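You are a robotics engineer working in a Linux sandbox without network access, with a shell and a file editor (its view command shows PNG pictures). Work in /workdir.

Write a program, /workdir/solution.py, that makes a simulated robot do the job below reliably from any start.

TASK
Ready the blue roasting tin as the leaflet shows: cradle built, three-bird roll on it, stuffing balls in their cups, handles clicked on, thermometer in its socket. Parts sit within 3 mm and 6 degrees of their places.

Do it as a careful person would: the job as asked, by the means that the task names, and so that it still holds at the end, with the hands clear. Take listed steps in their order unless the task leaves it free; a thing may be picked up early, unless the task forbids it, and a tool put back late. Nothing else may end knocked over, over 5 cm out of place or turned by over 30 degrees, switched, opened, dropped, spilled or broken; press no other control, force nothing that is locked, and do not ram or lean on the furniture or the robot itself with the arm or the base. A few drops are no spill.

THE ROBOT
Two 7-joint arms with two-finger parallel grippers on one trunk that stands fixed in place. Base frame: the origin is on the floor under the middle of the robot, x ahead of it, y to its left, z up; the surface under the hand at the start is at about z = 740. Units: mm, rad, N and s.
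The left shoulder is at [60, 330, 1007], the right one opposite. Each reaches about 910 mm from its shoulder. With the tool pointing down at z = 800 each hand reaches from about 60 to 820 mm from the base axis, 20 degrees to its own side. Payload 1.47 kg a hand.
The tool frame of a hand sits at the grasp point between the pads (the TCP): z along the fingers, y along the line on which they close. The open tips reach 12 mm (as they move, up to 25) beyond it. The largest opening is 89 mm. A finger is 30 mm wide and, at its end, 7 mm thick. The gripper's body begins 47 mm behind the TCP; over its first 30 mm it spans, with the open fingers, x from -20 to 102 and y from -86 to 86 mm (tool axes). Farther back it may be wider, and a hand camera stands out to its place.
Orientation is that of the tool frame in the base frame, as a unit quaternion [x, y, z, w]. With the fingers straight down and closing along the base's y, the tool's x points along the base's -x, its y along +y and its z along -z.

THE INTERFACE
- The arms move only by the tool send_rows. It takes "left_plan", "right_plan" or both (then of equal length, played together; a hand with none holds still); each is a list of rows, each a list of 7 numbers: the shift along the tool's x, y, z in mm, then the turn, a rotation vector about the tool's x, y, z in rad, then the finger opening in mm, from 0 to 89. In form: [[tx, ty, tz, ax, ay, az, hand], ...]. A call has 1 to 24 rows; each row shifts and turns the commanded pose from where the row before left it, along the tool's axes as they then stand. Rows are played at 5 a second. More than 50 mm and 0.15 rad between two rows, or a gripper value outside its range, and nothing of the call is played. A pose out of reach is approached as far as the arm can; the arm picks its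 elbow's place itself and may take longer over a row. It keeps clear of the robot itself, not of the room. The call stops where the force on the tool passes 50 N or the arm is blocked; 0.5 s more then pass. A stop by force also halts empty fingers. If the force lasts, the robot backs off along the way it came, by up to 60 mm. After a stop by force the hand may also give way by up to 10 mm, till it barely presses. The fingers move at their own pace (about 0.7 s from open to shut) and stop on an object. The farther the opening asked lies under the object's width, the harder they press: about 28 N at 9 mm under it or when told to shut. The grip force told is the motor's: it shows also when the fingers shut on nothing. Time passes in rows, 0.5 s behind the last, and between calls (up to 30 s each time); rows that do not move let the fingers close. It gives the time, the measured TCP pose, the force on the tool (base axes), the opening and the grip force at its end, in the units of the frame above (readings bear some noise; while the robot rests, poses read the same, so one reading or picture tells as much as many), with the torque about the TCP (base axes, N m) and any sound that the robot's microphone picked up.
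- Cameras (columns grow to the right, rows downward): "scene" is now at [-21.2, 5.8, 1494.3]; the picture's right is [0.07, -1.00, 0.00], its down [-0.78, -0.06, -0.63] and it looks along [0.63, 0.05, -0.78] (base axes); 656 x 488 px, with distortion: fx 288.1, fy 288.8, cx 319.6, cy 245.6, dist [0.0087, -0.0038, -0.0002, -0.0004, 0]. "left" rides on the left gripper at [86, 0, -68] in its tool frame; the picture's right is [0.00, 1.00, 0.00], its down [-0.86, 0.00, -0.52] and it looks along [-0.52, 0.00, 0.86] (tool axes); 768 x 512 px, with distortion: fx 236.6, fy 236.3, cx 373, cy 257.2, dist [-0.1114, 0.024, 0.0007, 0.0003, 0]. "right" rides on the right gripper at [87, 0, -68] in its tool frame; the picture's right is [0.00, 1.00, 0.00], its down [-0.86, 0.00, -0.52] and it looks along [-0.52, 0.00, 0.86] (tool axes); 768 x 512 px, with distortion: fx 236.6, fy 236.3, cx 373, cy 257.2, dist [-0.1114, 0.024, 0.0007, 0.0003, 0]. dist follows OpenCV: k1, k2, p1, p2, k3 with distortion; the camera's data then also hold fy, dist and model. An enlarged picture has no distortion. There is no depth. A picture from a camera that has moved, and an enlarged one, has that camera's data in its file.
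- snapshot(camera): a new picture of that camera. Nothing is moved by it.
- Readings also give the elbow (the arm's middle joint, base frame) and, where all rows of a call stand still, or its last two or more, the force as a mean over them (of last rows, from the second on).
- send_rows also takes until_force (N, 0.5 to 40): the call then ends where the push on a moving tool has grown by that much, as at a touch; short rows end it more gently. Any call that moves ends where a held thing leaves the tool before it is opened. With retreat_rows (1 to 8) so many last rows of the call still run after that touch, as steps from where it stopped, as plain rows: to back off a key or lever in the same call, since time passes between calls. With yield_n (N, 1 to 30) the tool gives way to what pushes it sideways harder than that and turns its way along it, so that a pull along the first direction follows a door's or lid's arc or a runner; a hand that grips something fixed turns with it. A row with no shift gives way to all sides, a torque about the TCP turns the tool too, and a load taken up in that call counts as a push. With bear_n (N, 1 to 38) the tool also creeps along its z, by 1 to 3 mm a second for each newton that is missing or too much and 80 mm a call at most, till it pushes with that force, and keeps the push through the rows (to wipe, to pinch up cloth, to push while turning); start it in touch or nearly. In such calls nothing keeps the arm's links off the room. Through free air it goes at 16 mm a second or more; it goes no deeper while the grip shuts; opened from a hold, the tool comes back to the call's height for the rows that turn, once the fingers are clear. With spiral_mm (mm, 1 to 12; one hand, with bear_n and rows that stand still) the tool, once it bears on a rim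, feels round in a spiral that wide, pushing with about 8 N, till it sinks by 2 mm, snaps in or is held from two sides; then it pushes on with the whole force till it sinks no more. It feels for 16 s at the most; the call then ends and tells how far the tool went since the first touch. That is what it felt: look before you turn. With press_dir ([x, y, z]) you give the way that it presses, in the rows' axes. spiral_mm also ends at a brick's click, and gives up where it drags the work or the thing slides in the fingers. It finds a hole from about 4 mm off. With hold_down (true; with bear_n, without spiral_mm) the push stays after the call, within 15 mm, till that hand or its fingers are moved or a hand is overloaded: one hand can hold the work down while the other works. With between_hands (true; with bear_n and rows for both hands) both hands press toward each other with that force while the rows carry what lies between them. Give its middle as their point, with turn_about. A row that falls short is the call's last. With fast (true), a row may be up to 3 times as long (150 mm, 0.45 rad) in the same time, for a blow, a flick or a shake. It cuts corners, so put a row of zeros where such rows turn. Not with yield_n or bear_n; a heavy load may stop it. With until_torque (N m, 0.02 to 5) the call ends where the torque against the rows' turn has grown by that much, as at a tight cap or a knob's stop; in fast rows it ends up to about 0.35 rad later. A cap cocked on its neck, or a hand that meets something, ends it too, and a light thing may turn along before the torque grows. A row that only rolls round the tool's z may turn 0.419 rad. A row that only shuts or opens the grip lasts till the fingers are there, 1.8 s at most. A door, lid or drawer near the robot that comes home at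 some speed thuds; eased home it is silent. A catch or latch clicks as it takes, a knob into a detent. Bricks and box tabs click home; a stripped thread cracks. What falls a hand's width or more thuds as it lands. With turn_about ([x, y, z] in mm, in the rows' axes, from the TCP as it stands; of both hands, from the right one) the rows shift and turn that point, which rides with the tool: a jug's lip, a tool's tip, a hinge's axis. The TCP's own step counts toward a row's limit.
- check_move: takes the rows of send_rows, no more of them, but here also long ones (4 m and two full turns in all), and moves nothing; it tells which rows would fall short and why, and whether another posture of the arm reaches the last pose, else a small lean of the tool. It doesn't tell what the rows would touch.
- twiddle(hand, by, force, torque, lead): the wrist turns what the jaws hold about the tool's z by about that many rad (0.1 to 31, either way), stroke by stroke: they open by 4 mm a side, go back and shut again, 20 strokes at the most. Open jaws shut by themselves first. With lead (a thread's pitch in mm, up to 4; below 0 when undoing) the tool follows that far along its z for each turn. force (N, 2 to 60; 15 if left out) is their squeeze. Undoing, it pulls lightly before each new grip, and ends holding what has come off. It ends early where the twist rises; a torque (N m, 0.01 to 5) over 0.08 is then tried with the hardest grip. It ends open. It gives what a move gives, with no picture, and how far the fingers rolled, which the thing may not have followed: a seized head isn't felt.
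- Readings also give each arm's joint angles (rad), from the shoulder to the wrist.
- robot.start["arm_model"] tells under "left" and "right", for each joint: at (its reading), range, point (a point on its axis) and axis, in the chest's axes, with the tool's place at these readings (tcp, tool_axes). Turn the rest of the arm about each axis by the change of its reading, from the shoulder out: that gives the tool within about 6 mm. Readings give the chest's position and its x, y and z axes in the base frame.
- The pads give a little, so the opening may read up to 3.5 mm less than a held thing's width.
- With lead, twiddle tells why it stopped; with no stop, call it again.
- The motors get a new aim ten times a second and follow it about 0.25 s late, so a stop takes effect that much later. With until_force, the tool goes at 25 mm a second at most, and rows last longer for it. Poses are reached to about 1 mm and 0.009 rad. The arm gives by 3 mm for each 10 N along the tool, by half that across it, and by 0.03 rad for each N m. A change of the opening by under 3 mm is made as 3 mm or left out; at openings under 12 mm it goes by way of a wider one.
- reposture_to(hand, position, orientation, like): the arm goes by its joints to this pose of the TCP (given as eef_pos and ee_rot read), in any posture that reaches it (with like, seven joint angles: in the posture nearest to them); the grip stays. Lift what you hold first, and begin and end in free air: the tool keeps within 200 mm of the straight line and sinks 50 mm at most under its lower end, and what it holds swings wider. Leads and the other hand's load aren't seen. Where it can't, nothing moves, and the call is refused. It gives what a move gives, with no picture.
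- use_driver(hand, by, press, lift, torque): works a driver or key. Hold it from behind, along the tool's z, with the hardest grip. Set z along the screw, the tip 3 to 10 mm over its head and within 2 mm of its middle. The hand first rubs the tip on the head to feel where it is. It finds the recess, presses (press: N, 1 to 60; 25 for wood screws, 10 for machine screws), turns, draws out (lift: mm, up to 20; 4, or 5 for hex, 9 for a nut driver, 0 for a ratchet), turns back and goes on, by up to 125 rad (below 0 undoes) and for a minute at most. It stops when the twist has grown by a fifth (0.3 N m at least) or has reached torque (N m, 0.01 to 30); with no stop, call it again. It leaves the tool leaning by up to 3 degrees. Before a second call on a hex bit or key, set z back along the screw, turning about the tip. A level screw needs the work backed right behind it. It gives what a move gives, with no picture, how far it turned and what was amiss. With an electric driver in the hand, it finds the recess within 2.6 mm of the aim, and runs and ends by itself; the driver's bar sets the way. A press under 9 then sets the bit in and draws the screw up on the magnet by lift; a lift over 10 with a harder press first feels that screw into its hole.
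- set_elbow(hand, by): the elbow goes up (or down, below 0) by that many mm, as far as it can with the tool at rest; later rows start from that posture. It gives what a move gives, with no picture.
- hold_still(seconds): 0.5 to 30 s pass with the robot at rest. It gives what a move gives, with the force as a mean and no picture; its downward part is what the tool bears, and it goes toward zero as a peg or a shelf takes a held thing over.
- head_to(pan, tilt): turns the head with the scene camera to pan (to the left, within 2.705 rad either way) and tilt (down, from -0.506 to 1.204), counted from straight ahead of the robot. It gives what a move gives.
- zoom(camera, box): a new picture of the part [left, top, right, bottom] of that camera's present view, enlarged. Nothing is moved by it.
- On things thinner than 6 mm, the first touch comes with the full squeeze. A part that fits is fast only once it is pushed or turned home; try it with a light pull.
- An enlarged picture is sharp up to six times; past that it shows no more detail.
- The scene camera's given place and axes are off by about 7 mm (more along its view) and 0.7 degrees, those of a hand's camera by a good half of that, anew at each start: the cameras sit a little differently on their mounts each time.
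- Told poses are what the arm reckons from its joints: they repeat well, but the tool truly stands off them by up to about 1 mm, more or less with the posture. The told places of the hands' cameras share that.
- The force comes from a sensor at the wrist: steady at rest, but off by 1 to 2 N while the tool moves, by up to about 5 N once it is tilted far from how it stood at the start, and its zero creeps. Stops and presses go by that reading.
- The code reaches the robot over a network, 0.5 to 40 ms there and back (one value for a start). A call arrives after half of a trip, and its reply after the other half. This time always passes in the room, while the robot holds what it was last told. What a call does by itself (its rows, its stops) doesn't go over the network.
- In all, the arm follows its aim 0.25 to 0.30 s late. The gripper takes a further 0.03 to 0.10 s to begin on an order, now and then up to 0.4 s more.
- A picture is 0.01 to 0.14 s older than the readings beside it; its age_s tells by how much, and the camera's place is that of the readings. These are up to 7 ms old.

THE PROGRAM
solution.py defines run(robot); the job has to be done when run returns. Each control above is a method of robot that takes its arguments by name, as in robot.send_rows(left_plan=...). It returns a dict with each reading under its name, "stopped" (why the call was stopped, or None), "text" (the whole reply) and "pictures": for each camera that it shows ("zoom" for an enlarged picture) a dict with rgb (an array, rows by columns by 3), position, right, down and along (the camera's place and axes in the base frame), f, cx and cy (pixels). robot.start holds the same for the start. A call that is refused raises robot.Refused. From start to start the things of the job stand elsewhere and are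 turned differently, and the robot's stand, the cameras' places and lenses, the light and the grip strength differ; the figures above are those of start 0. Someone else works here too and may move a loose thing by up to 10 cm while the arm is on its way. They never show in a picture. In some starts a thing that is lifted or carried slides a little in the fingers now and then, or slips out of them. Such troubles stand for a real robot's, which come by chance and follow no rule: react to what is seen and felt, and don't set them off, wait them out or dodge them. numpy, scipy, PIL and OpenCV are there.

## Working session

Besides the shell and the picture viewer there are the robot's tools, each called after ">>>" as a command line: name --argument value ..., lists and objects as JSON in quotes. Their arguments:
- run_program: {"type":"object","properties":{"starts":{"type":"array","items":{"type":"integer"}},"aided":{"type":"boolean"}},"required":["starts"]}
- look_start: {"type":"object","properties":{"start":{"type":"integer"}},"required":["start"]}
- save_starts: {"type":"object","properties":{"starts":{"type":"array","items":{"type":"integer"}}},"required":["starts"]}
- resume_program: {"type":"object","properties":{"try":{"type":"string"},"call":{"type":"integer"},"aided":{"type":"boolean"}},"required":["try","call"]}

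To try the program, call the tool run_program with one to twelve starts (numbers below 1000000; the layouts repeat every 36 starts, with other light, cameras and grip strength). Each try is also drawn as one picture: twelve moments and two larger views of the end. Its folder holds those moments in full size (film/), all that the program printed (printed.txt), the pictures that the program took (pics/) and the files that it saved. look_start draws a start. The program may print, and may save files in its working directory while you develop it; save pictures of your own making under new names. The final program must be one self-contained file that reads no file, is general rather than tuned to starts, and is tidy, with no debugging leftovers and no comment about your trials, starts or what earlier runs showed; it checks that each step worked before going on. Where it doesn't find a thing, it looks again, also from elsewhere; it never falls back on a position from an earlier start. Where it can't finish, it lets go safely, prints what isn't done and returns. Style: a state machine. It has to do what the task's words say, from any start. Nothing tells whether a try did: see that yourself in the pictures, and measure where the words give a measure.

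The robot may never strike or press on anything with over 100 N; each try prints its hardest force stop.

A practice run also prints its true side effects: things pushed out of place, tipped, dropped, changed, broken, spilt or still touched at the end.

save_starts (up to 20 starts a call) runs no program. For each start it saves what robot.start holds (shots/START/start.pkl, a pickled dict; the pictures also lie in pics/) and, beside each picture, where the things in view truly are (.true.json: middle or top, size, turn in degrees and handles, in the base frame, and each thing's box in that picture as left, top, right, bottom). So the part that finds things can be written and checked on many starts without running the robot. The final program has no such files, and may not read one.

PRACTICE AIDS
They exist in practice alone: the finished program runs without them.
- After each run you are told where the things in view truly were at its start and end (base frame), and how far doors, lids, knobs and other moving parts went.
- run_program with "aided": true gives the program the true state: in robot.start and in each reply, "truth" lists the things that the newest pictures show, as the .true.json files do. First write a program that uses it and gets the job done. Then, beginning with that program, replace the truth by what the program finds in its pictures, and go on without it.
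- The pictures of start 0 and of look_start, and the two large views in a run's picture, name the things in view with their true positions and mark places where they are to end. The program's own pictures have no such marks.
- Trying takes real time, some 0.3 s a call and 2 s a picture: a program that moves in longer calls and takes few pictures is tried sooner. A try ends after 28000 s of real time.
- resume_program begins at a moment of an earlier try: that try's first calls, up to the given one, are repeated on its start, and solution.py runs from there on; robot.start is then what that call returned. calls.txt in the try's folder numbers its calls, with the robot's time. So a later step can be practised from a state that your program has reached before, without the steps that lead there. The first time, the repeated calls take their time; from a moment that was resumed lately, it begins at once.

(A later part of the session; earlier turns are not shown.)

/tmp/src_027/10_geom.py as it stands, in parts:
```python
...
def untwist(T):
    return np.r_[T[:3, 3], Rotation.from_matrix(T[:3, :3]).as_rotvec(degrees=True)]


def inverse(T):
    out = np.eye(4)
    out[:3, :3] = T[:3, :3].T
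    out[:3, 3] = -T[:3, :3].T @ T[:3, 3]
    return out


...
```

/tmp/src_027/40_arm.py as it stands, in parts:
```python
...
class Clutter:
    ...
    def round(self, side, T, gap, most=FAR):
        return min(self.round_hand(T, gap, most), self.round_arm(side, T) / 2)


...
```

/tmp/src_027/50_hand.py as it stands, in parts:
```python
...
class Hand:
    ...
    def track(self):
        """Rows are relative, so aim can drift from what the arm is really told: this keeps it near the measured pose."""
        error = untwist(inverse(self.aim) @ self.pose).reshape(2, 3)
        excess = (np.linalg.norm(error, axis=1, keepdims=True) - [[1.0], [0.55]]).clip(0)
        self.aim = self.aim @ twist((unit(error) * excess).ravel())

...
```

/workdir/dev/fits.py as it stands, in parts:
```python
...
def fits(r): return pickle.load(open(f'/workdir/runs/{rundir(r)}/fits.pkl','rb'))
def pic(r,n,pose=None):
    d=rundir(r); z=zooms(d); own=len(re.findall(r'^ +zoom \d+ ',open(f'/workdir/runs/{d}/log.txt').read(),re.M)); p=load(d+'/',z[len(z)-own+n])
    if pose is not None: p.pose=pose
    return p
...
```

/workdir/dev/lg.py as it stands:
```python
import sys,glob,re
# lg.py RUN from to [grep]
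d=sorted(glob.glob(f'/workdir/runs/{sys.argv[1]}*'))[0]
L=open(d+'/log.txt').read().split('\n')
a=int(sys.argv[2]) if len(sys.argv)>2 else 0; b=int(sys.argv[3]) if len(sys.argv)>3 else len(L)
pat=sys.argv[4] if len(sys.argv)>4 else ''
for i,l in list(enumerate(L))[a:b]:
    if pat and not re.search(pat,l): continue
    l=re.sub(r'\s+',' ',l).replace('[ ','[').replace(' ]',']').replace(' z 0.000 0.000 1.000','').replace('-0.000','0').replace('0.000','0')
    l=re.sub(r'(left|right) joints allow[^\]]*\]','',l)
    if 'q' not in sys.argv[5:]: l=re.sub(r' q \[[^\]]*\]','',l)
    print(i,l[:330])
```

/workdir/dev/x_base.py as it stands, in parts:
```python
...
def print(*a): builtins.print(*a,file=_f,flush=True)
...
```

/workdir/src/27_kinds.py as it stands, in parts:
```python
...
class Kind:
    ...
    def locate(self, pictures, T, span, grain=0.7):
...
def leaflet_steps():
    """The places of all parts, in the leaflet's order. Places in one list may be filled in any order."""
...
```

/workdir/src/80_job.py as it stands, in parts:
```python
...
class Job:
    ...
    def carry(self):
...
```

```bash
cd /workdir && python3 dev/lg.py 030_start9 880 1000 | grep -v "play \|checkpoint\|^[0-9]*  [lr] t" | cut -c1-200; cat dev/fits.py
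```

```text
880 placed rod [-0.25 -0.15 0. 0. 0. -0.54]
881  fit rod (529.9 65.9 786.0 yaw 98.6) moved [-1.23 -0.35 0. 0. 0. -0.36] proof 0.65
882  fit rod (529.7 65.9 785.0 yaw 98.3 z 0.003 -0.020 1.000) moved [-1.22 -0.14 -1.01 -0. -1.13 -0.63] proof 0.67
883 placed rod [-1.23 -0.35 0. 0. 0. -0.36]
884 == CHOOSE
886 move right roll (679.8 -240.1 786.0 yaw 89.5 z 0 0 -1.000) -> (488.1 60.5 817.1 yaw 99.0 z 0 0 -1.000) True
887 == AIM
896  zoom 99 [17, 80, 478, 387]
899  zoom 100 [137, 86, 589, 387]
900  fit roll (680.0 -238.8 772.6 yaw 90.2 z 0 0.010 1.000) moved [1.28 -0.14 0.28 0. 0.56 0.62] proof 0.61
901  fit roll (680.0 -238.9 773.3 yaw 90.2 z 0 0.016 1.000) moved [1.26 -0.23 1.05 0. 0.89 0.64] proof 0.62
902 == GRASP
905  zoom 101 [117, 99, 605, 424]
906  fit roll (679.6 -239.1 772.6 yaw 90.0 z 0 0.010 1.000) moved [-0.2 0.36 0. 0. -0. -0.13] proof 0.6
913 held [0.17 -0.27 0.21 0. -0.08 -0.16]
914  zoom 102 [93, 117, 618, 466]
915  fit squashed roll (680.5 -239.8 772.1 yaw 90.1 z -0.002 -0.004 1.000) moved [-1.22 -0.06 -0.23 0. -0.64 -0.04] proof 0.73
916  in hand [-1.21 0.06 0.44 0. 0.56 -0.12]
917 == LIFT
920  zoom 103 [93, 117, 618, 466]
921  fit squashed roll (680.6 -239.9 823.1 yaw 90.1 z -0.004 0.002 1.000) moved [-0.03 -0. 0.73 -0. 0.4 -0.] proof 0.72
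922  in hand [-1.15 0.06 -0.29 0. 0.17 -0.12]
923  fit squashed roll (680.6 -239.9 823.1 yaw 90.1 z -0.004 0.002 1.000) moved [-0.03 -0. 0.73 -0. 0.4 -0.] proof 0.72
924  in hand [-1.15 0.06 -0.29 0. 0.16 -0.12]
925  slid? [0.71 0.72 0.72]
926 == CARRY
932  zoom 104 [86, 0, 643, 371]
933  fit tin (488.2 60.4 740.4 yaw 99.0 z 0 -0.001 1.000) moved [-0.3 -0.28 0.36 -0.02 -0.04 -0.04] proof 0.73
934  zoom 105 [93, 117, 618, 466]
935  fit squashed roll (488.3 59.9 853.5 yaw 98.9 z 0.003 -0.009 1.000) moved [0.18 0. 0.72 -0. 0.08 0.] proof 0.77
936  in hand [-1.01 0.06 -0.29 0. 0.48 -0.12]
937  fit squashed roll (488.3 60.1 853.6 yaw 98.9 z 0.003 -0.012 1.000) moved [0.36 0. 0.76 -0. -0.09 0.] proof 0.77
938  in hand [-0.88 0.06 -0.33 0. 0.66 -0.12]
939  slid? [0.76 0.77 0.77]
940 == SEAT
954 seat height -1.22 error [-0.75 0.36]
955 == RELEASE
963 == CHECK
964  zoom 106 [99, 0, 634, 356]
967  zoom 107 [12, 0, 549, 357]
968  fit tin (487.9 60.1 740.2 yaw 99.1 z -0.001 -0.001 1.000) moved [-0.42 0.13 0.15 -0.08 -0.03 0.02] proof 0.7
969  fit roll (488.5 61.5 803.4 yaw 99.0) moved [1.04 -0.7 0. 0. 0. -0.02] proof 0.63
970  fit roll (488.5 61.2 804.0 yaw 99.0 z -0.003 0.019 1.000) moved [0.78 -0.71 0.64 -0. 1.11 -0.01] proof 0.67
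971 placed roll [1.04 -0.7 0. 0. 0. -0.02]
972 == CHOOSE
974 move right ball (558.2 -274.7 778.9 yaw 0.0 z 0 0 -1.000) -> (588.2 -23.9 778.9 yaw 9.1 z 0 0 -1.000) True
975 == AIM
980  zoom 108 [247, 65, 487, 225]
983  zoom 109 [269, 183, 466, 314]
984  fit ball (558.6 -274.6 761.2 yaw 0.0) moved [0.34 0.15 1.85 0. 0. 0.] proof 1.0
985  fit ball (558.6 -274.6 761.4 yaw 0.0) moved [0.42 0.14 2.12 0. 0. 0.] proof 1.0
986 == GRASP
989  zoom 110 [265, 210, 466, 344]
990  fit ball (558.7 -274.9 761.2 yaw 0.0) moved [0.18 -0.27 -0. 0. 0. 0.] proof 1.0
997 held [0.65 0.68 0.83 -0.11 -0. 0.11]
998 == LIFT
import sys; sys.path.insert(0,'/workdir/dev')
import v; v.log=lambda *a:None
from v import *
import os,re
KINDS={k.name:k for k in (TIN,FRAME,ROD,ROLL,BALL,HANDLE,THERMOMETER,STAND,TRAY,ROLL.squashed)}
def rundir(r): return os.path.basename(sorted(glob.glob(f'/workdir/runs/{r}*'))[0])
def fits(r): return pickle.load(open(f'/workdir/runs/{rundir(r)}/fits.pkl','rb'))
def pic(r,n,pose=None):
    d=rundir(r); z=zooms(d); own=len(re.findall(r'^ +zoom \d+ ',open(f'/workdir/runs/{d}/log.txt').read(),re.M)); p=load(d+'/',z[len(z)-own+n])
    if pose is not None: p.pose=pose
    return p
if __name__=='__main__':
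    # fits.py RUN W COLS zoomnumbers...
    r=sys.argv[1]; F=fits(r); ims=[]
    for a in sys.argv[4:]:
        n=int(a.rstrip('x')); items=[]; p=pic(r,n)
        for name,nums,poses,T,proof in F:
            if n in nums: p.pose=poses[nums.index(n)]; items.append((KINDS[name].shape,T))
        im=draw(p,[] if a.endswith('x') else items[-3:],max(1,int(sys.argv[2])/768),0.75); cv2.putText(im,a,(5,25),0,0.8,(255,255,255),2); ims.append(cv2.resize(im,(int(sys.argv[2]),int(sys.argv[2])*2//3),interpolation=cv2.INTER_AREA))
    if os.path.exists('/workdir/m1.png'): os.remove('/workdir/m1.png')
    sheet(ims,int(sys.argv[3]))
```

```bash
cd /workdir && python3 dev/lg.py 030_start9 970 9999 "roll|SETBACK|INSPECT|^move|SLID" | cut -c1-170
```

```text
970  fit roll (488.5 61.2 804.0 yaw 99.0 z -0.003 0.019 1.000) moved [0.78 -0.71 0.64 -0. 1.11 -0.01] proof 0.67
971 placed roll [1.04 -0.7 0. 0. 0. -0.02]
974 move right ball (558.2 -274.7 778.9 yaw 0.0 z 0 0 -1.000) -> (588.2 -23.9 778.9 yaw 9.1 z 0 0 -1.000) True
1043 move right ball (378.4 -206.1 774.9 yaw 15.0 z 0 0 -1.000) -> (577.5 41.4 778.9 yaw 9.2 z 0 0 -1.000) True
1110 move right ball (658.6 31.0 774.9 yaw 30.0 z 0 0 -1.000) -> (562.9 105.3 778.9 yaw 17.2 z 0 0 -1.000) True
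1177 move left ball (666.7 111.1 774.9 yaw -15.0 z 0 0 -1.000) -> (555.9 171.4 778.9 yaw 9.1 z 0 0 -1.000) True
1248 move left ball (723.5 31.6 774.8 yaw -30.0 z 0.106 -0.061 -0.993) -> (405.7 13.8 778.8 yaw 9.0 z 0.120 0.019 -0.993) True
1309 move right ball (771.7 -290.7 774.9 yaw 0.0 z 0.070 0 -0.998) -> (417.3 -51.1 778.9 yaw 9.0 z 0.069 0.011 -0.998) True
1382 move right ball (718.9 -87.1 774.9 yaw 60.0 z 0.035 0.060 -0.998) -> (396.5 79.3 778.9 yaw 9.1 z 0.069 0.011 -0.998) True
1453 move right ball (767.4 -124.9 774.6 yaw 15.0 z 0.168 0.045 -0.985) -> (384.1 143.9 778.6 yaw 9.1 z 0.171 0.027 -0.985) True
1522 == INSPECT
1531  fit roll (490.4 60.8 803.4 yaw 99.1) moved [0.27 -2.59 0. 0. 0. 0.08] proof 0.54
1532  fit roll (490.0 60.7 805.6 yaw 99.5 z 0 -0.001 1.000) moved [0.23 -2.19 2.24 -0. -0.04 0.46] proof 0.6
1533 placed roll [0.27 -2.59 0. 0. 0. 0.08]
1548 move left ball (399.3 81.3 779.3 yaw 9.0 z 0 0 -1.000) -> (402.1 79.3 778.9 yaw 1.0 z 0 0 -1.000) True
1619 move left handle (558.3 388.4 771.0 yaw -8.4 z -0.338 0.050 -0.940) -> (511.2 -32.3 850.2 yaw 8.9 z -0.338 -0.053 -0.940) True
1763 move left handle (554.4 485.4 770.5 yaw 89.6 z 0.006 0.755 -0.656) -> (553.8 395.4 770.5 yaw 89.6 z 0.006 0.755 -0.656) False
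1778 SETBACK the handle isn't where it was
1819 move left handle (631.1 487.3 772.1 yaw 89.7 z 0.008 0.778 -0.628) -> (630.7 442.3 770.4 yaw 89.7 z 0.008 0.778 -0.628) False
1865 SETBACK the handle can't be brought to its place
1888 SETBACK the handle can't be brought to its place
1912 SETBACK the handle can't be brought to its place
1936 SETBACK the handle can't be brought to its place
1960 SETBACK the handle can't be brought to its place
```

```bash
cd /workdir && python3 dev/lg.py 030_start9 1619 1870 | grep -v "play \|checkpoint\|zoom" | cut -c1-190; ls runs/030_start9/film
```

```text
1619 move left handle (558.3 388.4 771.0 yaw -8.4 z -0.338 0.050 -0.940) -> (511.2 -32.3 850.2 yaw 8.9 z -0.338 -0.053 -0.940) True
1620 == AIM
1622  l t 986.7 [575.24 340.22 836.6] e [-0.07 0.18 0.21 -0.04 -0.09 0.25] F [0.3 0.6 0.9] M [-0.1 0. 0.07] gap 28.1 0.1 
1625  l t 988.6 [581.64 385.12 836.2] e [-0.14 -0.17 0.65 -0.04 -0.09 0.25] F [0.2 0.4 0.3] M [-0.07 0.01 0.06] gap 28.1 0.0 
1627  fit handle (548.6 388.8 748.2 yaw 171.6 z -0.002 -0.002 1.000) moved [1.11 1.05 0.66 -0.11 0.08 0.01] proof 0.89
1628  fit handle (548.6 388.8 748.2 yaw 171.6 z -0.002 -0.005 1.000) moved [1.1 1.04 0.66 -0.29 0.1 0.] proof 0.89
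1629 == GRASP
1631  l t 991.0 [567.44 385.42 801.2] e [-0.06 0.45 0.6 -0.15 -0.17 0.29] F [0.6 0.5 0.8] M [-0.08 0.03 0.07] gap 28.1 0.1 
1633  fit handle (548.2 388.5 748.2 yaw 171.6 z -0.002 -0.002 1.000) moved [0.36 0.32 0. 0. -0. -0.02] proof 0.89
1635  l t 993.9 [556.54 388.02 771.4] e [-0.4 -0.48 0.43 -0.15 -0.17 0.29] F [0.3 0.4 0.6] M [-0.07 0.03 0.06] gap 28.1 0.1 
1637  l t 994.9 [556.74 387.82 771.7] e [-0.29 -0.31 0.07 -0.15 -0.17 0.29] F [0.5 0.3 0.8] M [-0.08 0.04 0.08] gap 18.0 21.5 
1638 held [0.29 0.31 -0.07 0.15 0.17 -0.29]
1640  fit handle (548.4 389.0 748.5 yaw -8.5 z 0.003 0.002 1.000) moved [-0.26 0. 0.55 -0.01 0.31 0.07] proof 0.86
1641  in hand [-0.01 -0.02 -0.49 -0.03 -0.14 -0.07]
1642 == LIFT
1644  l t 996.8 [556.54 387.72 821.5] e [-0.39 -0.18 0.32 -0.15 -0.17 0.29] F [0.4 0.5 0.3] M [-0.09 0.01 0.06] gap 18.0 21.7 
1646  fit handle (548.2 389.0 798.3 yaw -8.5 z 0.003 0.002 1.000) moved [-0.1 0. -0.03 0. 0.06 0.] proof 0.87
1647  in hand [-0.06 -0.02 -0.42 -0.03 -0.2 -0.07]
1648  fit handle (548.2 389.0 798.3 yaw -8.5 z 0.003 0.002 1.000) moved [-0.11 0. -0.04 0. 0.06 -0.] proof 0.87
1649  in hand [-0.07 -0.02 -0.42 -0.03 -0.2 -0.07]
1650  slid? [0.87 0.87 0.87]
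1651 == CARRY
1654  l t 1002.1 [510.69 -32.63 899.8] e [-0.08 0.24 0.48 -0.14 0.06 0.19] F [0.5 0.7 0.3] M [-0.1 0.02 0.08] gap 18.0 21.8 
1656  fit tin (488.5 60.6 739.8 yaw 98.9 z 0 0 1.000) moved [0.31 -0.48 -0.18 -0. 0.02 0.03] proof 0.75
1658  l t 1004.2 [517.59 -76.93 899.7] e [-0.08 0.07 0.59 -0.14 0.06 0.19] F [0.5 0.3 0.] M [-0.05 0.05 0.06] gap 18.0 22.0 
1661  l t 1006.3 [503.19 12.27 899.9] e [-0.55 -0.28 0.55 -0.14 0.06 0.19] F [0.5 0.4 0.4] M [-0.05 0.03 0.05] gap 18.0 21.9 
1664  l t 1008.1 [510.29 -32.13 900.2] e [-0.51 -0.32 0.22 -0.14 0.06 0.19] F [0.4 0.5 0.5] M [-0.08 0. 0.07] gap 18.0 21.6 
1665  fit frame (503.8 -33.7 744.4 yaw 98.8 z -0.002 0 1.000) moved [-0.41 -0.85 0.35 -0.11 0.01 -0.09] proof 0.63
1667  fit handle (502.8 -33.3 877.6 yaw 8.8 z -0.003 0.002 1.000) moved [0.81 -0. 0.57 0. -0.32 -0.] proof 0.78
1668  in hand [0.42 -0.02 -1.3 -0.03 0.18 -0.07]
1669  fit handle (502.8 -33.3 877.6 yaw 8.8 z -0.003 0.002 1.000) moved [0.83 -0. 0.58 0. -0.33 0.] proof 0.78
1670  in hand [0.43 -0.02 -1.32 -0.03 0.18 -0.07]
1671  slid? [0.82 0.78 0.78]
1672 == SEAT
1675  l t 1010.0 [511.69 -32.23 865.3] e [0.02 -0.29 0.29 -0.16 0.06 0.11] F [0.1 0.3 0.7] M [-0.06 -0.04 0.06] gap 18.0 21.4 
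1677  l t 1011.0 [511.69 -32.23 865.5] e [-0.11 -0.53 0.13 -0.16 0.06 0.11] F [-0.1 0.4 0.7] M [-0.06 -0.08 0.06] gap 18.0 21.4 
1679  l t 1012.0 [511.79 -33.33 865.1] e [-0.1 0.34 0.55 -0.16 0.06 0.11] F [0.5 0.6 0.4] M [-0.1 0.02 0.07] gap 18.0 21.5 
1681  l t 1012.9 [511.49 -32.23 865.3] e [-0.4 -0.14 0.45 -0.16 0.06 0.11] F [0.7 0.3 0.2] M [-0.05 0.06 0.05] gap 18.0 21.6 
1683  l t 1013.9 [511.49 -32.33 865.1] e [-0.56 -0.3 0.72 -0.16 0.06 0.11] F [0.6 0.4 0.1] M [-0.06 0.05 0.05] gap 18.0 22.0 
1685  l t 1017.1 [512.19 -33.03 861.5] e [-1.87 0.5 -4.55 -0.05 0.07 0.09] F [-0.4 0.6 1.] M [-0.06 0. 0.07] gap 18.0 21.8 stopped in row 13 (left hand): the force on the tool changed by as 
1687  l t 1018.1 [511.79 -32.43 865.8] e [-0.54 -0.16 -0.04 -0.16 0.06 0.11] F [0.5 0.6 0.1] M [-0.09 0.04 0.07] gap 18.0 21.4 
1689  l t 1019.0 [512.99 -32.23 865.4] e [-0.29 -0.34 0.3 -0.16 0.06 0.11] F [0.5 0.6 0.1] M [-0.09 0.04 0.07] gap 18.0 21.5 
1691  l t 1020.0 [513.79 -33.13 865.7] e [-0.07 0.4 -0.1 -0.16 0.06 0.11] F [0.4 0.5 0.6] M [-0.06 0. 0.05] gap 18.0 21.5 
1693  l t 1021.0 [513.59 -31.83 866.] e [0.03 -0.37 -0.46 -0.16 0.06 0.11] F [0.3 0.4 0.4] M [-0.06 0. 0.06] gap 18.0 21.1 
1695  l t 1021.9 [513.59 -32.93 865.7] e [0.19 0.2 -0.2 -0.16 0.06 0.11] F [0.4 0.5 0.2] M [-0.07 0.02 0.06] gap 18.0 21.5 
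1697  l t 1022.9 [513.09 -32.43 865.3] e [0.01 -0.01 0.29 -0.04 -0.05 0.09] F [0.7 0.5 0.] M [-0.08 0.08 0.07] gap 18.0 22.2 
1699  l t 1026.0 [513.39 -32.83 862.5] e [-1.9 0.43 -5.61 -0.05 0.07 0.09] F [0.6 0.7 1.3] M [-0.09 0.02 0.08] gap 18.0 21.5 stopped in row 13 (left hand): the force on the tool changed by a
1701  l t 1027.0 [512.99 -32.43 865.7] e [-0.22 -0.03 -0.05 -0.16 0.06 0.11] F [0.4 0.4 0.5] M [-0.06 0.01 0.06] gap 18.0 21.1 
1703  l t 1027.9 [512.79 -31.63 865.8] e [0.01 0.53 -0.24 -0.16 0.06 0.11] F [0.4 0.3 0.3] M [-0.05 0.01 0.06] gap 18.0 21.4 
1705  l t 1028.9 [512.39 -30.63 865.7] e [-0.11 -0.09 -0.09 -0.16 0.06 0.11] F [0.3 -0.1 0.4] M [0.01 -0.01 0.03] gap 18.0 21.0 
1707  l t 1029.9 [512.39 -30.63 865.6] e [-0.19 -0.51 0.05 -0.16 0.06 0.11] F [0.3 0.1 0.3] M [-0.01 0.01 0.04] gap 18.0 20.9 
1709  l t 1030.8 [512.69 -31.73 865.3] e [-0.07 0.21 0.32 -0.16 0.06 0.11] F [0.3 0.3 0.3] M [-0.04 0.01 0.06] gap 18.0 21.7 
1711  l t 1031.8 [512.59 -31.43 865.3] e [-0.14 0.39 0.35 -0.16 0.06 0.11] F [0.1 0.4 0.3] M [-0.06 -0.02 0.06] gap 18.0 21.6 
1713  l t 1034.9 [512.49 -31.63 862.2] e [-2.3 0.57 -5.14 -0.05 0.07 0.09] F [-0.1 0.6 1.1] M [-0.06 0.02 0.07] gap 18.0 21.7 stopped in row 13 (left hand): the force on the tool changed by 
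1715  l t 1035.9 [512.49 -31.03 865.9] e [-0.38 -0.02 -0.2 -0.16 0.06 0.11] F [0.6 0.6 0.4] M [-0.09 0.04 0.06] gap 18.0 21.4 
1717  l t 1036.8 [511.19 -31.63 865.7] e [0.05 0.53 -0.15 -0.16 0.06 0.11] F [0.6 0.6 0.4] M [-0.08 0.03 0.06] gap 18.0 21.6 
1719  l t 1037.8 [511.09 -30.43 865.6] e [0.23 -0.25 -0.11 -0.16 0.06 0.11] F [0.3 0.6 0.4] M [-0.08 0. 0.06] gap 18.0 21.1 
1721  l t 1038.8 [510.29 -31.73 865.7] e [-0.6 0.38 0.09 -0.16 0.06 0.11] F [0.6 0.3 0.2] M [-0.05 0.05 0.04] gap 18.0 21.9 
1723  l t 1039.7 [510.99 -30.33 865.3] e [-0.22 -0.5 0.38 -0.16 0.06 0.11] F [0.6 0.7 0.5] M [-0.09 0.03 0.07] gap 18.0 21.2 
1725  l t 1040.7 [511.19 -31.73 865.3] e [-0.16 0.28 0.36 -0.16 0.06 0.11] F [0.4 0.7 0.6] M [-0.1 0.01 0.07] gap 18.0 21.6 
1727  l t 1044.5 [511.79 -31.53 857.] e [0.18 0.18 -0.52 -0.16 -0.05 0.11] F [0.6 0.2 0.5] M [-0.08 0.03 0.07] gap 18.0 21.9 
1728 entered at [-0.8 1.39]
1730  l t 1047.1 [511.39 -31.63 851.8] e [-1.34 0.21 -3.47 -0.16 0.06 0.11] F [0.5 0.5 1.3] M [-0.12 0.03 0.08] gap 18.0 21.3 stopped in row 9 (left hand): the force on the tool changed by a
1731 seat height 1.22 error [-0.43 0.88]
1733  l t 1047.9 [511.39 -31.43 851.8] e [-0.41 0.57 -2.5 -0.28 0.05 0.13] F [0.1 0.2 3.8] M [-0.12 0.09 0.07] gap 18.0 21.9 
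1735  l t 1048.6 [511.39 -31.63 851.7] e [-0.66 1.15 -4.97 -0.29 0.16 0.13] F [0. 0.9 7.8] M [-0.12 0.11 0.07] gap 18.0 21.4 
1737  l t 1049.4 [511.39 -31.53 851.6] e [-0.87 1.74 -7.45 -0.52 0.26 0.17] F [0.7 0.6 10.4] M [-0.07 0.16 0.05] gap 18.0 21.3 
1739  l t 1050.2 [511.39 -31.42 851.5] e [-1.26 2.17 -9.86 -0.73 0.35 0.33] F [0. 0.2 14.5] M [-0.08 0.19 0.04] gap 18.0 21.8 
1741  l t 1050.9 [511.09 -31.23 850.8] e [-1.49 2.31 -11.69 -0.61 0.25 0.31] F [0.9 0.5 16.2] M [-0.05 0.31 0.04] gap 18.0 20.5 heard: snap
1743  l t 1052.1 [511.29 -31.53 850.8] e [-0.13 0.1 0.06 -0.28 0.05 0.13] F [0.6 -0.4 0.9] M [-0.15 -0.01 0.07] gap 18.0 21.0 
1744 == RELEASE
1747  l t 1053.4 [510.89 -30.93 850.7] e [-0.38 -0.55 0.26 0.04 0.08 -0.04] F [0.7 0.3 0.7] M [-0.08 0.03 0.06] gap 20.0 0.3 
1749  l t 1055.0 [519.79 -29.23 873.8] e [0.15 -0.87 0.45 0.04 0.08 -0.04] F [0.7 0.9 0.3] M [-0.14 0.08 0.07] gap 19.7 0.1 
1751  l t 1056.7 [535.29 -27.53 915.7] e [0.33 -0.17 0.75 0.04 0.08 -0.04] F [0.4 0.4 0.7] M [-0.07 0.03 0.05] gap 19.7 0.0 
1752 == CHECK
1755  l t 1058.6 [541.79 -72.13 916.1] e [-0.2 -0.1 0.52 0.17 0.08 0.05] F [0.2 0.6 0.8] M [-0.08 -0.01 0.07] gap 19.7 0.1 
1757  fit tin (489.4 60.9 740.0 yaw 99.0 z 0.003 0.002 1.000) moved [0.36 -1.24 0.03 0.17 0.11 0.04] proof 0.73
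1758  fit handle (502.1 -33.6 826.7 yaw -171.2) moved [1.37 0.17 0. 0. 0. -0.08] proof 0.72
1759  fit handle (502.8 -33.7 827.3 yaw -171.2 z -0.010 0.013 1.000) moved [0.71 0.32 0.63 0.83 0.47 -0.14] proof 0.72
1760 placed handle [1.37 0.17 0. 0. 0. -0.08]
1761 == CHOOSE
1763 move left handle (554.4 485.4 770.5 yaw 89.6 z 0.006 0.755 -0.656) -> (553.8 395.4 770.5 yaw 89.6 z 0.006 0.755 -0.656) False
1764 == AIM
1766  l t 1064.0 [559.6 82.83 885.57] e [-0.16 0.19 0.11 -0.04 0.17 0.19] F [0.6 0.6 0.8] M [-0.11 0.04 0.07] gap 59.7 0.1 
1768  l t 1066.3 [579.1 257.41 850.56] e [-0.52 0.06 0.33 0.16 0.07 0.08] F [0.7 0.8 1.1] M [-0.19 0.06 0.1] gap 59.7 0.1 
1770  l t 1068.7 [598.45 432.28 815.56] e [-0.65 -0.57 0.55 -0.1 -0.07 0.25] F [0.6 0.4 1.3] M [-0.19 0.05 0.1] gap 59.7 0.2 
1771  l t 1070.1 [598.95 432.08 816.76] e [0.14 -0.05 -0.4 0.11 0.07 -0.01] F [0.5 0.7 0.9] M [-0.18 0.05 0.08] gap 59.7 0.1 
1774  l t 1072.0 [553.45 432.98 816.76] e [0.5 -0.57 0.04 0.15 0.11 0.09] F [0.5 0.6 0.9] M [-0.16 0.06 0.09] gap 59.7 0.0 
1776  fit handle (556.9 471.1 747.1 yaw -0.4 z 0 0.009 1.000) moved [2.55 2.75 -0.44 -0.49 -0.01 0.05] proof 0.3
1777  fit handle (555.7 471.3 746.0 yaw -0.4 z -0.004 0.029 1.000) moved [1.4 2.91 -1.51 -1.65 -0.26 -0.03] proof 0.31
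1778 SETBACK the handle isn't where it was
1779 == RECOVER
1782  l t 1074.8 [553.55 432.88 857.26] e [0.81 -0.47 -0.36 0.15 0.11 0.09] F [0.2 0.5 1.3] M [-0.2 0.01 0.05] gap 59.7 0.0 
1783 == CHOOSE
1785 == SEARCH
1787  l t 1079.8 [540.96 384.83 963.34] e [0.43 -0.02 -0.7 0. 0. -0.19] F [0.3 0.7 1.] M [-0.13 0.04 0.03] gap 88.7 0.0 
1790  l t 1084.2 [543.41 368.3 1002.35] e [0.06 -0.33 -1.01 0.01 -0.06 0.09] F [0.4 0.8 1.2] M [-0.12 0.07 0.02] gap 88.7 0.0 
1792  l t 1086.8 [540.27 378.02 1008.33] e [-0.08 0. -0.44 -0.12 0.01 0.05] F [0.4 0.6 1.2] M [-0.1 0.09 0.02] gap 88.7 0.1 
1794  l t 1089.3 [537.94 386.54 1014.5] e [0.5 -0.29 -0.75 -0.03 -0.15 0.27] F [0.6 0.9 1.4] M [-0.14 0.15 0.] gap 88.7 0.1 
1796 searching [554.29 468.39 740.] [177, 178]
1797 strays handle [('(630.9 468.9 751.8 yaw 0.9 z 0.050 -0.032 0.998)', 0.43)]
1798 == CHOOSE
1800 == CONFIRM
1802  l t 1096.9 [518.27 381.32 1012.83] e [0.21 0.1 0.13 -0.07 0.04 0.24] F [0.5 0.6 1.3] M [-0.1 0.1 0.03] gap 88.7 0.0 
1804  l t 1099.5 [495.31 375. 1012.75] e [-0.49 0.03 -0.68 -0. 0.17 -0.12] F [0.6 0.4 1.2] M [-0.07 0.12 0.03] gap 88.7 0.1 
1806  l t 1104.4 [615.06 385.32 955.24] e [-0.05 0.45 -0.75 -0.07 0.09 0.12] F [0.6 0.3 1.2] M [-0.05 0.09 0.04] gap 88.7 0.1 
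1809  l t 1108.7 [610.41 347.1 1003.25] e [0.25 -0.11 -0.42 -0.02 -0.06 -0.17] F [0.4 0.8 1.4] M [-0.12 0.08 0.03] gap 88.7 0.0 
1811  l t 1111.2 [640.77 363.92 1001.83] e [0.03 -0.29 -0.48 -0.18 -0.03 0.05] F [0.3 0.3 1.4] M [-0.06 0.08 0.03] gap 88.7 0.0 
1813  l t 1114.8 [608.93 412.24 970.7] e [-0.25 -0.3 -0.13 -0.32 0.01 -0.23] F [0.8 0.6 1.5] M [-0.1 0.17 0.02] gap 88.7 0.1 
1815 searching [630.88 468.93 751.85] [179, 180] close handle
1816 strays handle [('(631.0 471.1 748.5 yaw 179.5 z -0.003 -0.036 0.999)', 0.93)]
1817 == CHOOSE
1819 move left handle (631.1 487.3 772.1 yaw 89.7 z 0.008 0.778 -0.628) -> (630.7 442.3 770.4 yaw 89.7 z 0.008 0.778 -0.628) False
1820 == AIM
1822  l t 1126.6 [627.28 371.54 967.37] e [0.49 -0.24 -0.62 -0.03 -0.04 0.07] F [0.7 0.6 1.4] M [-0.16 0.13 0.05] gap 59.7 0.0 
1824  l t 1129.4 [674.42 386.54 925.74] e [0.38 0.24 -0.61 -0.06 -0.05 0.09] F [0.3 0.6 1.1] M [-0.18 0.05 0.06] gap 59.7 0.1 
1826  l t 1133.1 [675.25 431.97 816.45] e [-0.06 -0.25 -0.55 0.08 0.13 0.05] F [0.7 0.5 1.4] M [-0.2 0.08 0.12] gap 59.7 0.1 
1829  l t 1135.0 [630.25 432.27 816.05] e [-0.35 -0.25 -0.43 0.08 0.13 0.05] F [0.6 0.4 1.1] M [-0.16 0.05 0.11] gap 59.7 0.1 
1831  fit handle (630.7 470.3 748.5 yaw 179.5 z -0.001 -0.014 1.000) moved [0.3 0.74 0.07 1.28 -0.06 0.03] proof 0.87
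1832  fit handle (630.7 470.5 748.0 yaw 179.6 z 0.008 0.022 1.000) moved [0.26 0.65 -0.49 3.35 -0.6 0.13] proof 0.91
1833 == DRAG
1835  l t 1138.9 [630.25 462.07 792.86] e [-0.02 -0.32 -0.72 0.01 0.25 -0.17] F [0.3 0.8 1.2] M [-0.21 0.02 0.07] gap 59.7 0.1 
1837  fit handle (630.9 470.4 748.5 yaw 179.5 z -0.001 -0.014 1.000) moved [-0.2 -0.1 0. 0. 0. -0.03] proof 0.85
1839  l t 1141.8 [630.85 486.67 772.56] e [0.36 0.05 -0.82 0.01 0.25 -0.17] F [0.4 0.5 1.5] M [-0.23 0.04 0.08] gap 59.7 0.0 
1841  l t 1143.6 [630.45 457.87 774.76] e [2.81 -0.11 -1.33 0.11 0.43 -0.39] F [0. 3.3 5.7] M [-0.18 -0.01 0.06] gap 59.7 0.1 
1843  l t 1145.6 [630.25 402.87 816.96] e [-0.46 0.19 -0.58 0.01 0.25 -0.17] F [0.3 0.6 1.2] M [-0.2 0.04 0.06] gap 59.7 0.0 
1844 == SURVEY
1846  l t 1148.0 [594.76 338.79 906.37] e [-0.62 -0.28 -0.33 0.24 -0.01 -0.21] F [0.4 0.9 1.1] M [-0.21 0.04 0.06] gap 59.7 0.1 
1848  l t 1150.4 [554.12 263.1 1011.1] e [-1.05 0.6 -0.79 0.16 0.18 -0.14] F [0.5 0.1 1.1] M [-0.07 0.08 0.05] gap 59.7 0.0 
1850  l t 1152.8 [520.55 199.64 1100.14] e [0.55 0.36 -0.14 0.23 -0.11 -0.23] F [0.7 0.5 1.4] M [-0.08 0.12 0.04] gap 59.7 0.0 
1851  l t 1155.3 [229.95 359.14 1199.94] e [-290.05 -159.14 -99.94 0.11 0.11 0.] F [0.6 0.5 1.] M [-0.08 0.08 0.03] gap 59.7 0.0 
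1858 leaflet (840.5 65.9 740.0 yaw 1.2) 0.9
1859  in view tin (488.7 60.6 740.0 yaw 98.9) 0.8
1860  in view thermometer (835.0 -187.5 759.4 yaw -98.6 z -0.297 0.954 -0.033) 0.66
1861 handle red [0.77]
1862  found handle (632.5 442.2 747.5 yaw -0.3)
1863 == CHOOSE
1865 SETBACK the handle can't be brought to its place
1866 == RECOVER
1868 == CHOOSE
00_0s.png
01_39s.png
02_94s.png
03_145s.png
04_207s.png
05_293s.png
06_459s.png
07_635s.png
08_825s.png
09_963s.png
10_1127s.png
11_1276s.png
```

View /workdir/runs/030_start9/film.png

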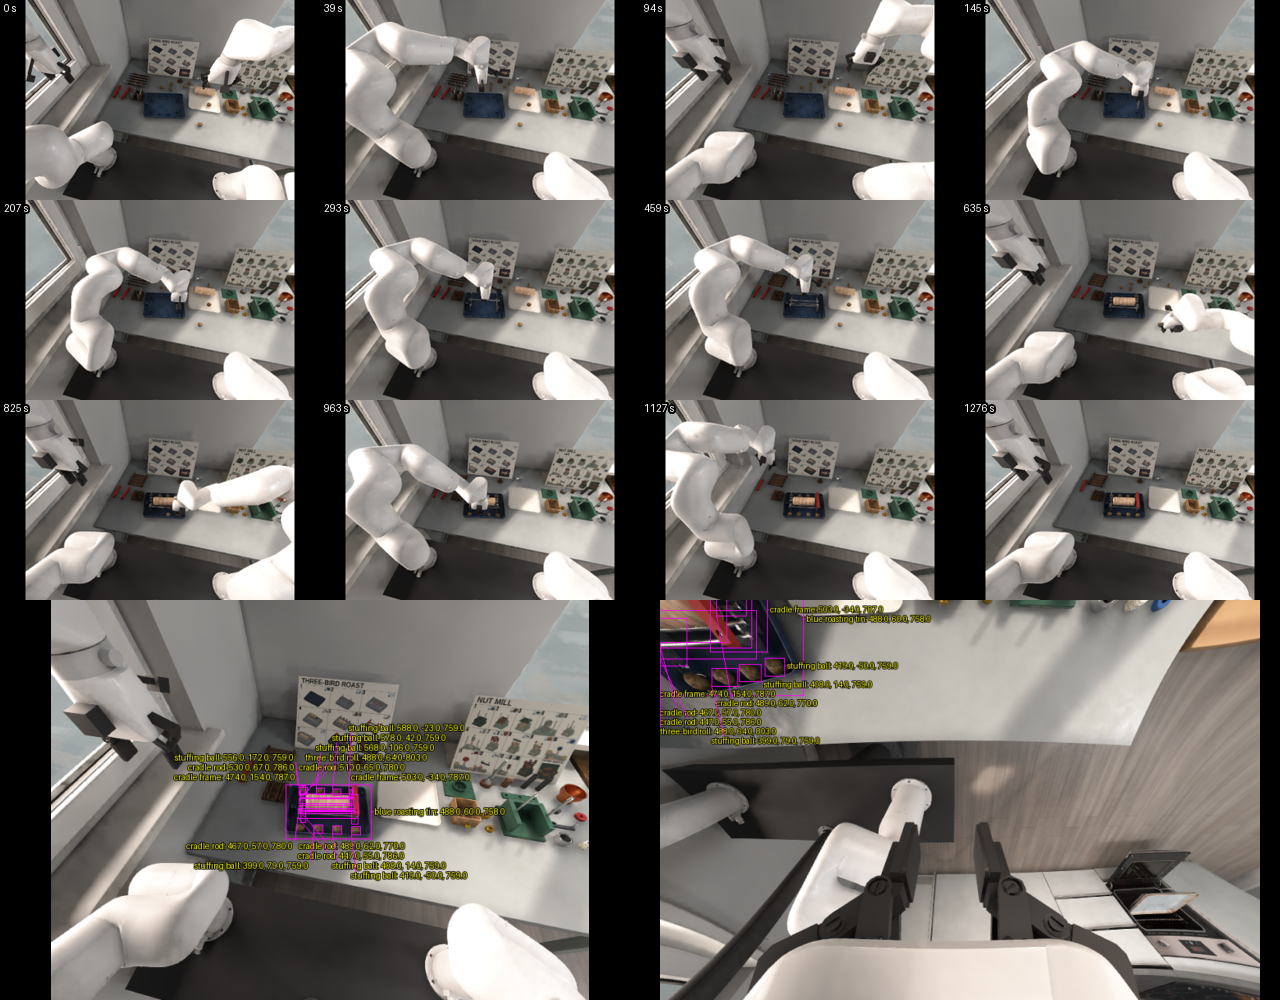

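```bash
cd /workdir && cat > dev/track.py <<'E'
import sys; sys.path.insert(0,'/workdir/dev')
from fits import *
# track.py RUN : the roll and rods against the tin in every picture of the tin after the roll is on
r=sys.argv[1]; F=fits(r); on=False
steps=leaflet_steps()
for name,nums,poses,T,proof in F:
    if name=='squashed roll': on=True
    if name=='tin' and on:
        ps=[pic(r,n,P) for n,P in zip(nums,poses)]
        out=[]
        for place in [steps[4][0]]:
            S=T@place.pose
            for span in ([6,6,0,0,0,3],[6,6,6,0,3,3]):
                U,p=place.kind.locate(ps,S,span); out.append('%s %.2f'%(untwist(inverse(S)@U)[[0,1,2,4,5]].round(1),p))
        for place in steps[1]+steps[2]+steps[3]:
            S=T@place.pose; U,p=place.kind.locate(ps,S,[6,0,0,0,0,0]); out.append('%.1f/%.1f'%(untwist(inverse(S)@U)[0],p))
        print(nums,carry(inverse(T),ps[0].eye).round(),*out,flush=True)
E
python3 dev/track.py 030_start9
```

```text
[104] [ 87.  -3. 196.] [-4.9 -5.9  0.  -0.   3.1] 0.15 [-4.  -7.4 -1.4  1.8  1.8] 0.19 2.4/0.0 0.8/0.0 2.3/0.0 2.1/0.2 0.6/0.3
[106, 107] [ 88.  -3. 216.] [ 1.  -0.7  0.   0.  -0. ] 0.58 [ 0.8 -0.7  0.6  1.1 -0. ] 0.62 2.5/0.1 1.0/0.1 2.6/0.1 2.2/0.4 0.7/0.6
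[111] [-114. -170.  159.] [-0.6  0.8  0.   0.  -3. ] 0.38 [-1.   0.3  0.1  0.6 -2.6] 0.38 1.5/0.3 -0.0/0.1 -0.1/0.4 1.3/0.1 -1.9/0.4
[112, 113] [-115. -171.  181.] [-1.1 -1.4  0.   0.  -2. ] 0.24 [-0.9 -2.4 -3.2  1.  -3.3] 0.27 0.1/0.2 -1.6/0.1 0.8/0.3 -0.3/0.1 -2.1/0.4
[117] [ -35. -173.  158.] [ 0.1 -1.8 -0.   0.  -1.3] 0.27 [-0.7 -3.3  1.8  1.5 -0.6] 0.29 3.4/0.2 -2.4/-0.0 3.1/0.3 -1.6/-0.0 -1.7/0.3
[118, 119] [ -36. -174.  179.] [-0.5 -3.   0.  -0.  -0.6] 0.30 [-0.6 -4.   0.6 -0.1 -0.2] 0.30 0.2/0.1 1.7/-0.0 5.6/0.2 4.1/-0.1 -1.8/0.3
[123] [  44. -168.  159.] [ 0.7 -1.2  0.   0.   0.1] 0.30 [ 0.8 -3.1  1.3 -0.2  0.6] 0.32 2.0/0.2 0.8/0.0 -0.9/0.3 1.5/0.0 1.0/0.3
[124, 125] [  42. -169.  181.] [-0.4 -2.4  0.  -0.   1.5] 0.25 [ 0.8 -5.   1.4 -0.4 -0. ] 0.25 -1.8/0.1 0.9/-0.0 -0.1/0.3 -6.4/-0.0 1.0/0.3
[129] [ 100. -171.  156.] [ 0.7 -0.5 -0.   0.   0.7] 0.45 [ 0.8 -0.6  0.1  0.   0.7] 0.45 -4.9/0.3 0.1/0.0 -4.6/0.5 -2.7/0.1 2.9/0.4
[130, 131] [ 100. -172.  178.] [ 0.3 -2.2  0.  -0.   1.2] 0.36 [ 0.4 -2.2  0.2  0.6  0.8] 0.37 -3.8/0.2 6.7/0.0 -3.7/0.4 -3.5/0.0 -5.0/0.4
[135] [-32.  12. 166.] [-1.  -0.8  0.  -0.  -0. ] 0.72 [-0.8 -0.6  1.  -0.1 -0.1] 0.77 -2.5/-0.0 -1.2/0.1 -0.2/-0.0 -0.1/0.6 -1.4/0.3
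[136, 137] [-33.  21. 185.] [-1.2 -0.4 -0.  -0.  -0.2] 0.72 [-1.   0.   1.2 -0.3 -0.2] 0.77 -0.3/0.0 -1.5/0.2 -0.1/-0.0 0.8/0.5 -1.5/0.4
[141] [-102.    5.  164.] [-1.4 -0.2  0.   0.  -0.2] 0.68 [-1.2 -0.3  0.3 -0.6 -0.2] 0.70 0.2/0.2 -1.5/0.2 0.2/0.2 -0.2/0.7 -1.6/0.5
[142, 143] [-102.   11.  185.] [-1.6 -0.2  0.   0.  -0.2] 0.66 [-1.4 -0.2  0.3 -0.5 -0.2] 0.68 0.0/0.2 -1.4/0.3 0.0/0.2 -0.1/0.6 -1.8/0.6
[147] [ 30.   6. 164.] [ 0.4 -0.9  0.  -0.  -0.2] 0.61 [ 0.4 -0.7  1.   0.1 -0.2] 0.69 3.8/-0.0 6.3/0.1 2.4/-0.0 0.3/0.6 -0.7/0.4
[148, 149] [ 30.  11. 185.] [ 0.2 -0.3  0.   0.  -0.3] 0.62 [ 0.1 -0.1  0.9  0.3 -0.4] 0.67 1.5/0.0 6.0/0.2 1.1/-0.0 0.4/0.5 -1.3/0.4
[153] [ 95.  17. 172.] [ 0.9 -0.3  0.   0.  -0.1] 0.64 [ 0.6 -0.4  0.1  0.8 -0.2] 0.68 2.4/0.1 0.8/0.2 2.5/0.1 2.1/0.6 0.7/0.3
[154, 155] [ 96.  28. 192.] [ 0.2 -0.4  0.  -0.  -0.1] 0.64 [ 0.7 -0.3  0.5  1.  -0.2] 0.69 2.3/0.1 0.9/0.3 2.5/0.1 2.1/0.5 0.7/0.2
[156, 157] [ -1. -97. 249.] [ 0.3 -2.6  0.  -0.   0.1] 0.48 [ 0.2 -2.   2.3  0.   0.5] 0.53 2.5/0.1 1.1/-0.0 2.5/0.3 2.5/0.2 0.3/0.5
[161] [ 34.  -1. 157.] [ 0.3 -0.9  0.   0.  -0.1] 0.68 [ 0.4 -0.7  1.  -0.  -0.1] 0.75 -4.3/-0.0 0.6/0.0 2.4/-0.0 1.8/0.6 4.7/0.2
[162, 163] [ 35.  -1. 177.] [ 0.3 -0.5  0.   0.  -0.4] 0.66 [ 0.3 -0.4  1.2  0.2 -0.2] 0.73 2.7/0.0 0.7/0.2 1.6/-0.0 1.2/0.5 -0.3/0.3
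[169] [ -94. -111.  194.] [-0.3 -0.4  0.  -0.  -1.2] 0.59 [ 0.3  1.  -0.7 -1.6 -1.9] 0.62 -0.1/0.1 3.9/-0.0 0.2/0.5 3.6/-0.0 -1.7/0.6
[173, 174] [ -94. -135.  210.] [ 3.   0.5  0.   0.  -0.7] 0.59 [ 3.2  0.5  0.1 -0.8 -0.9] 0.60 0.1/0.1 -1.5/0.0 -0.5/0.4 0.2/0.0 -2.0/0.5
```

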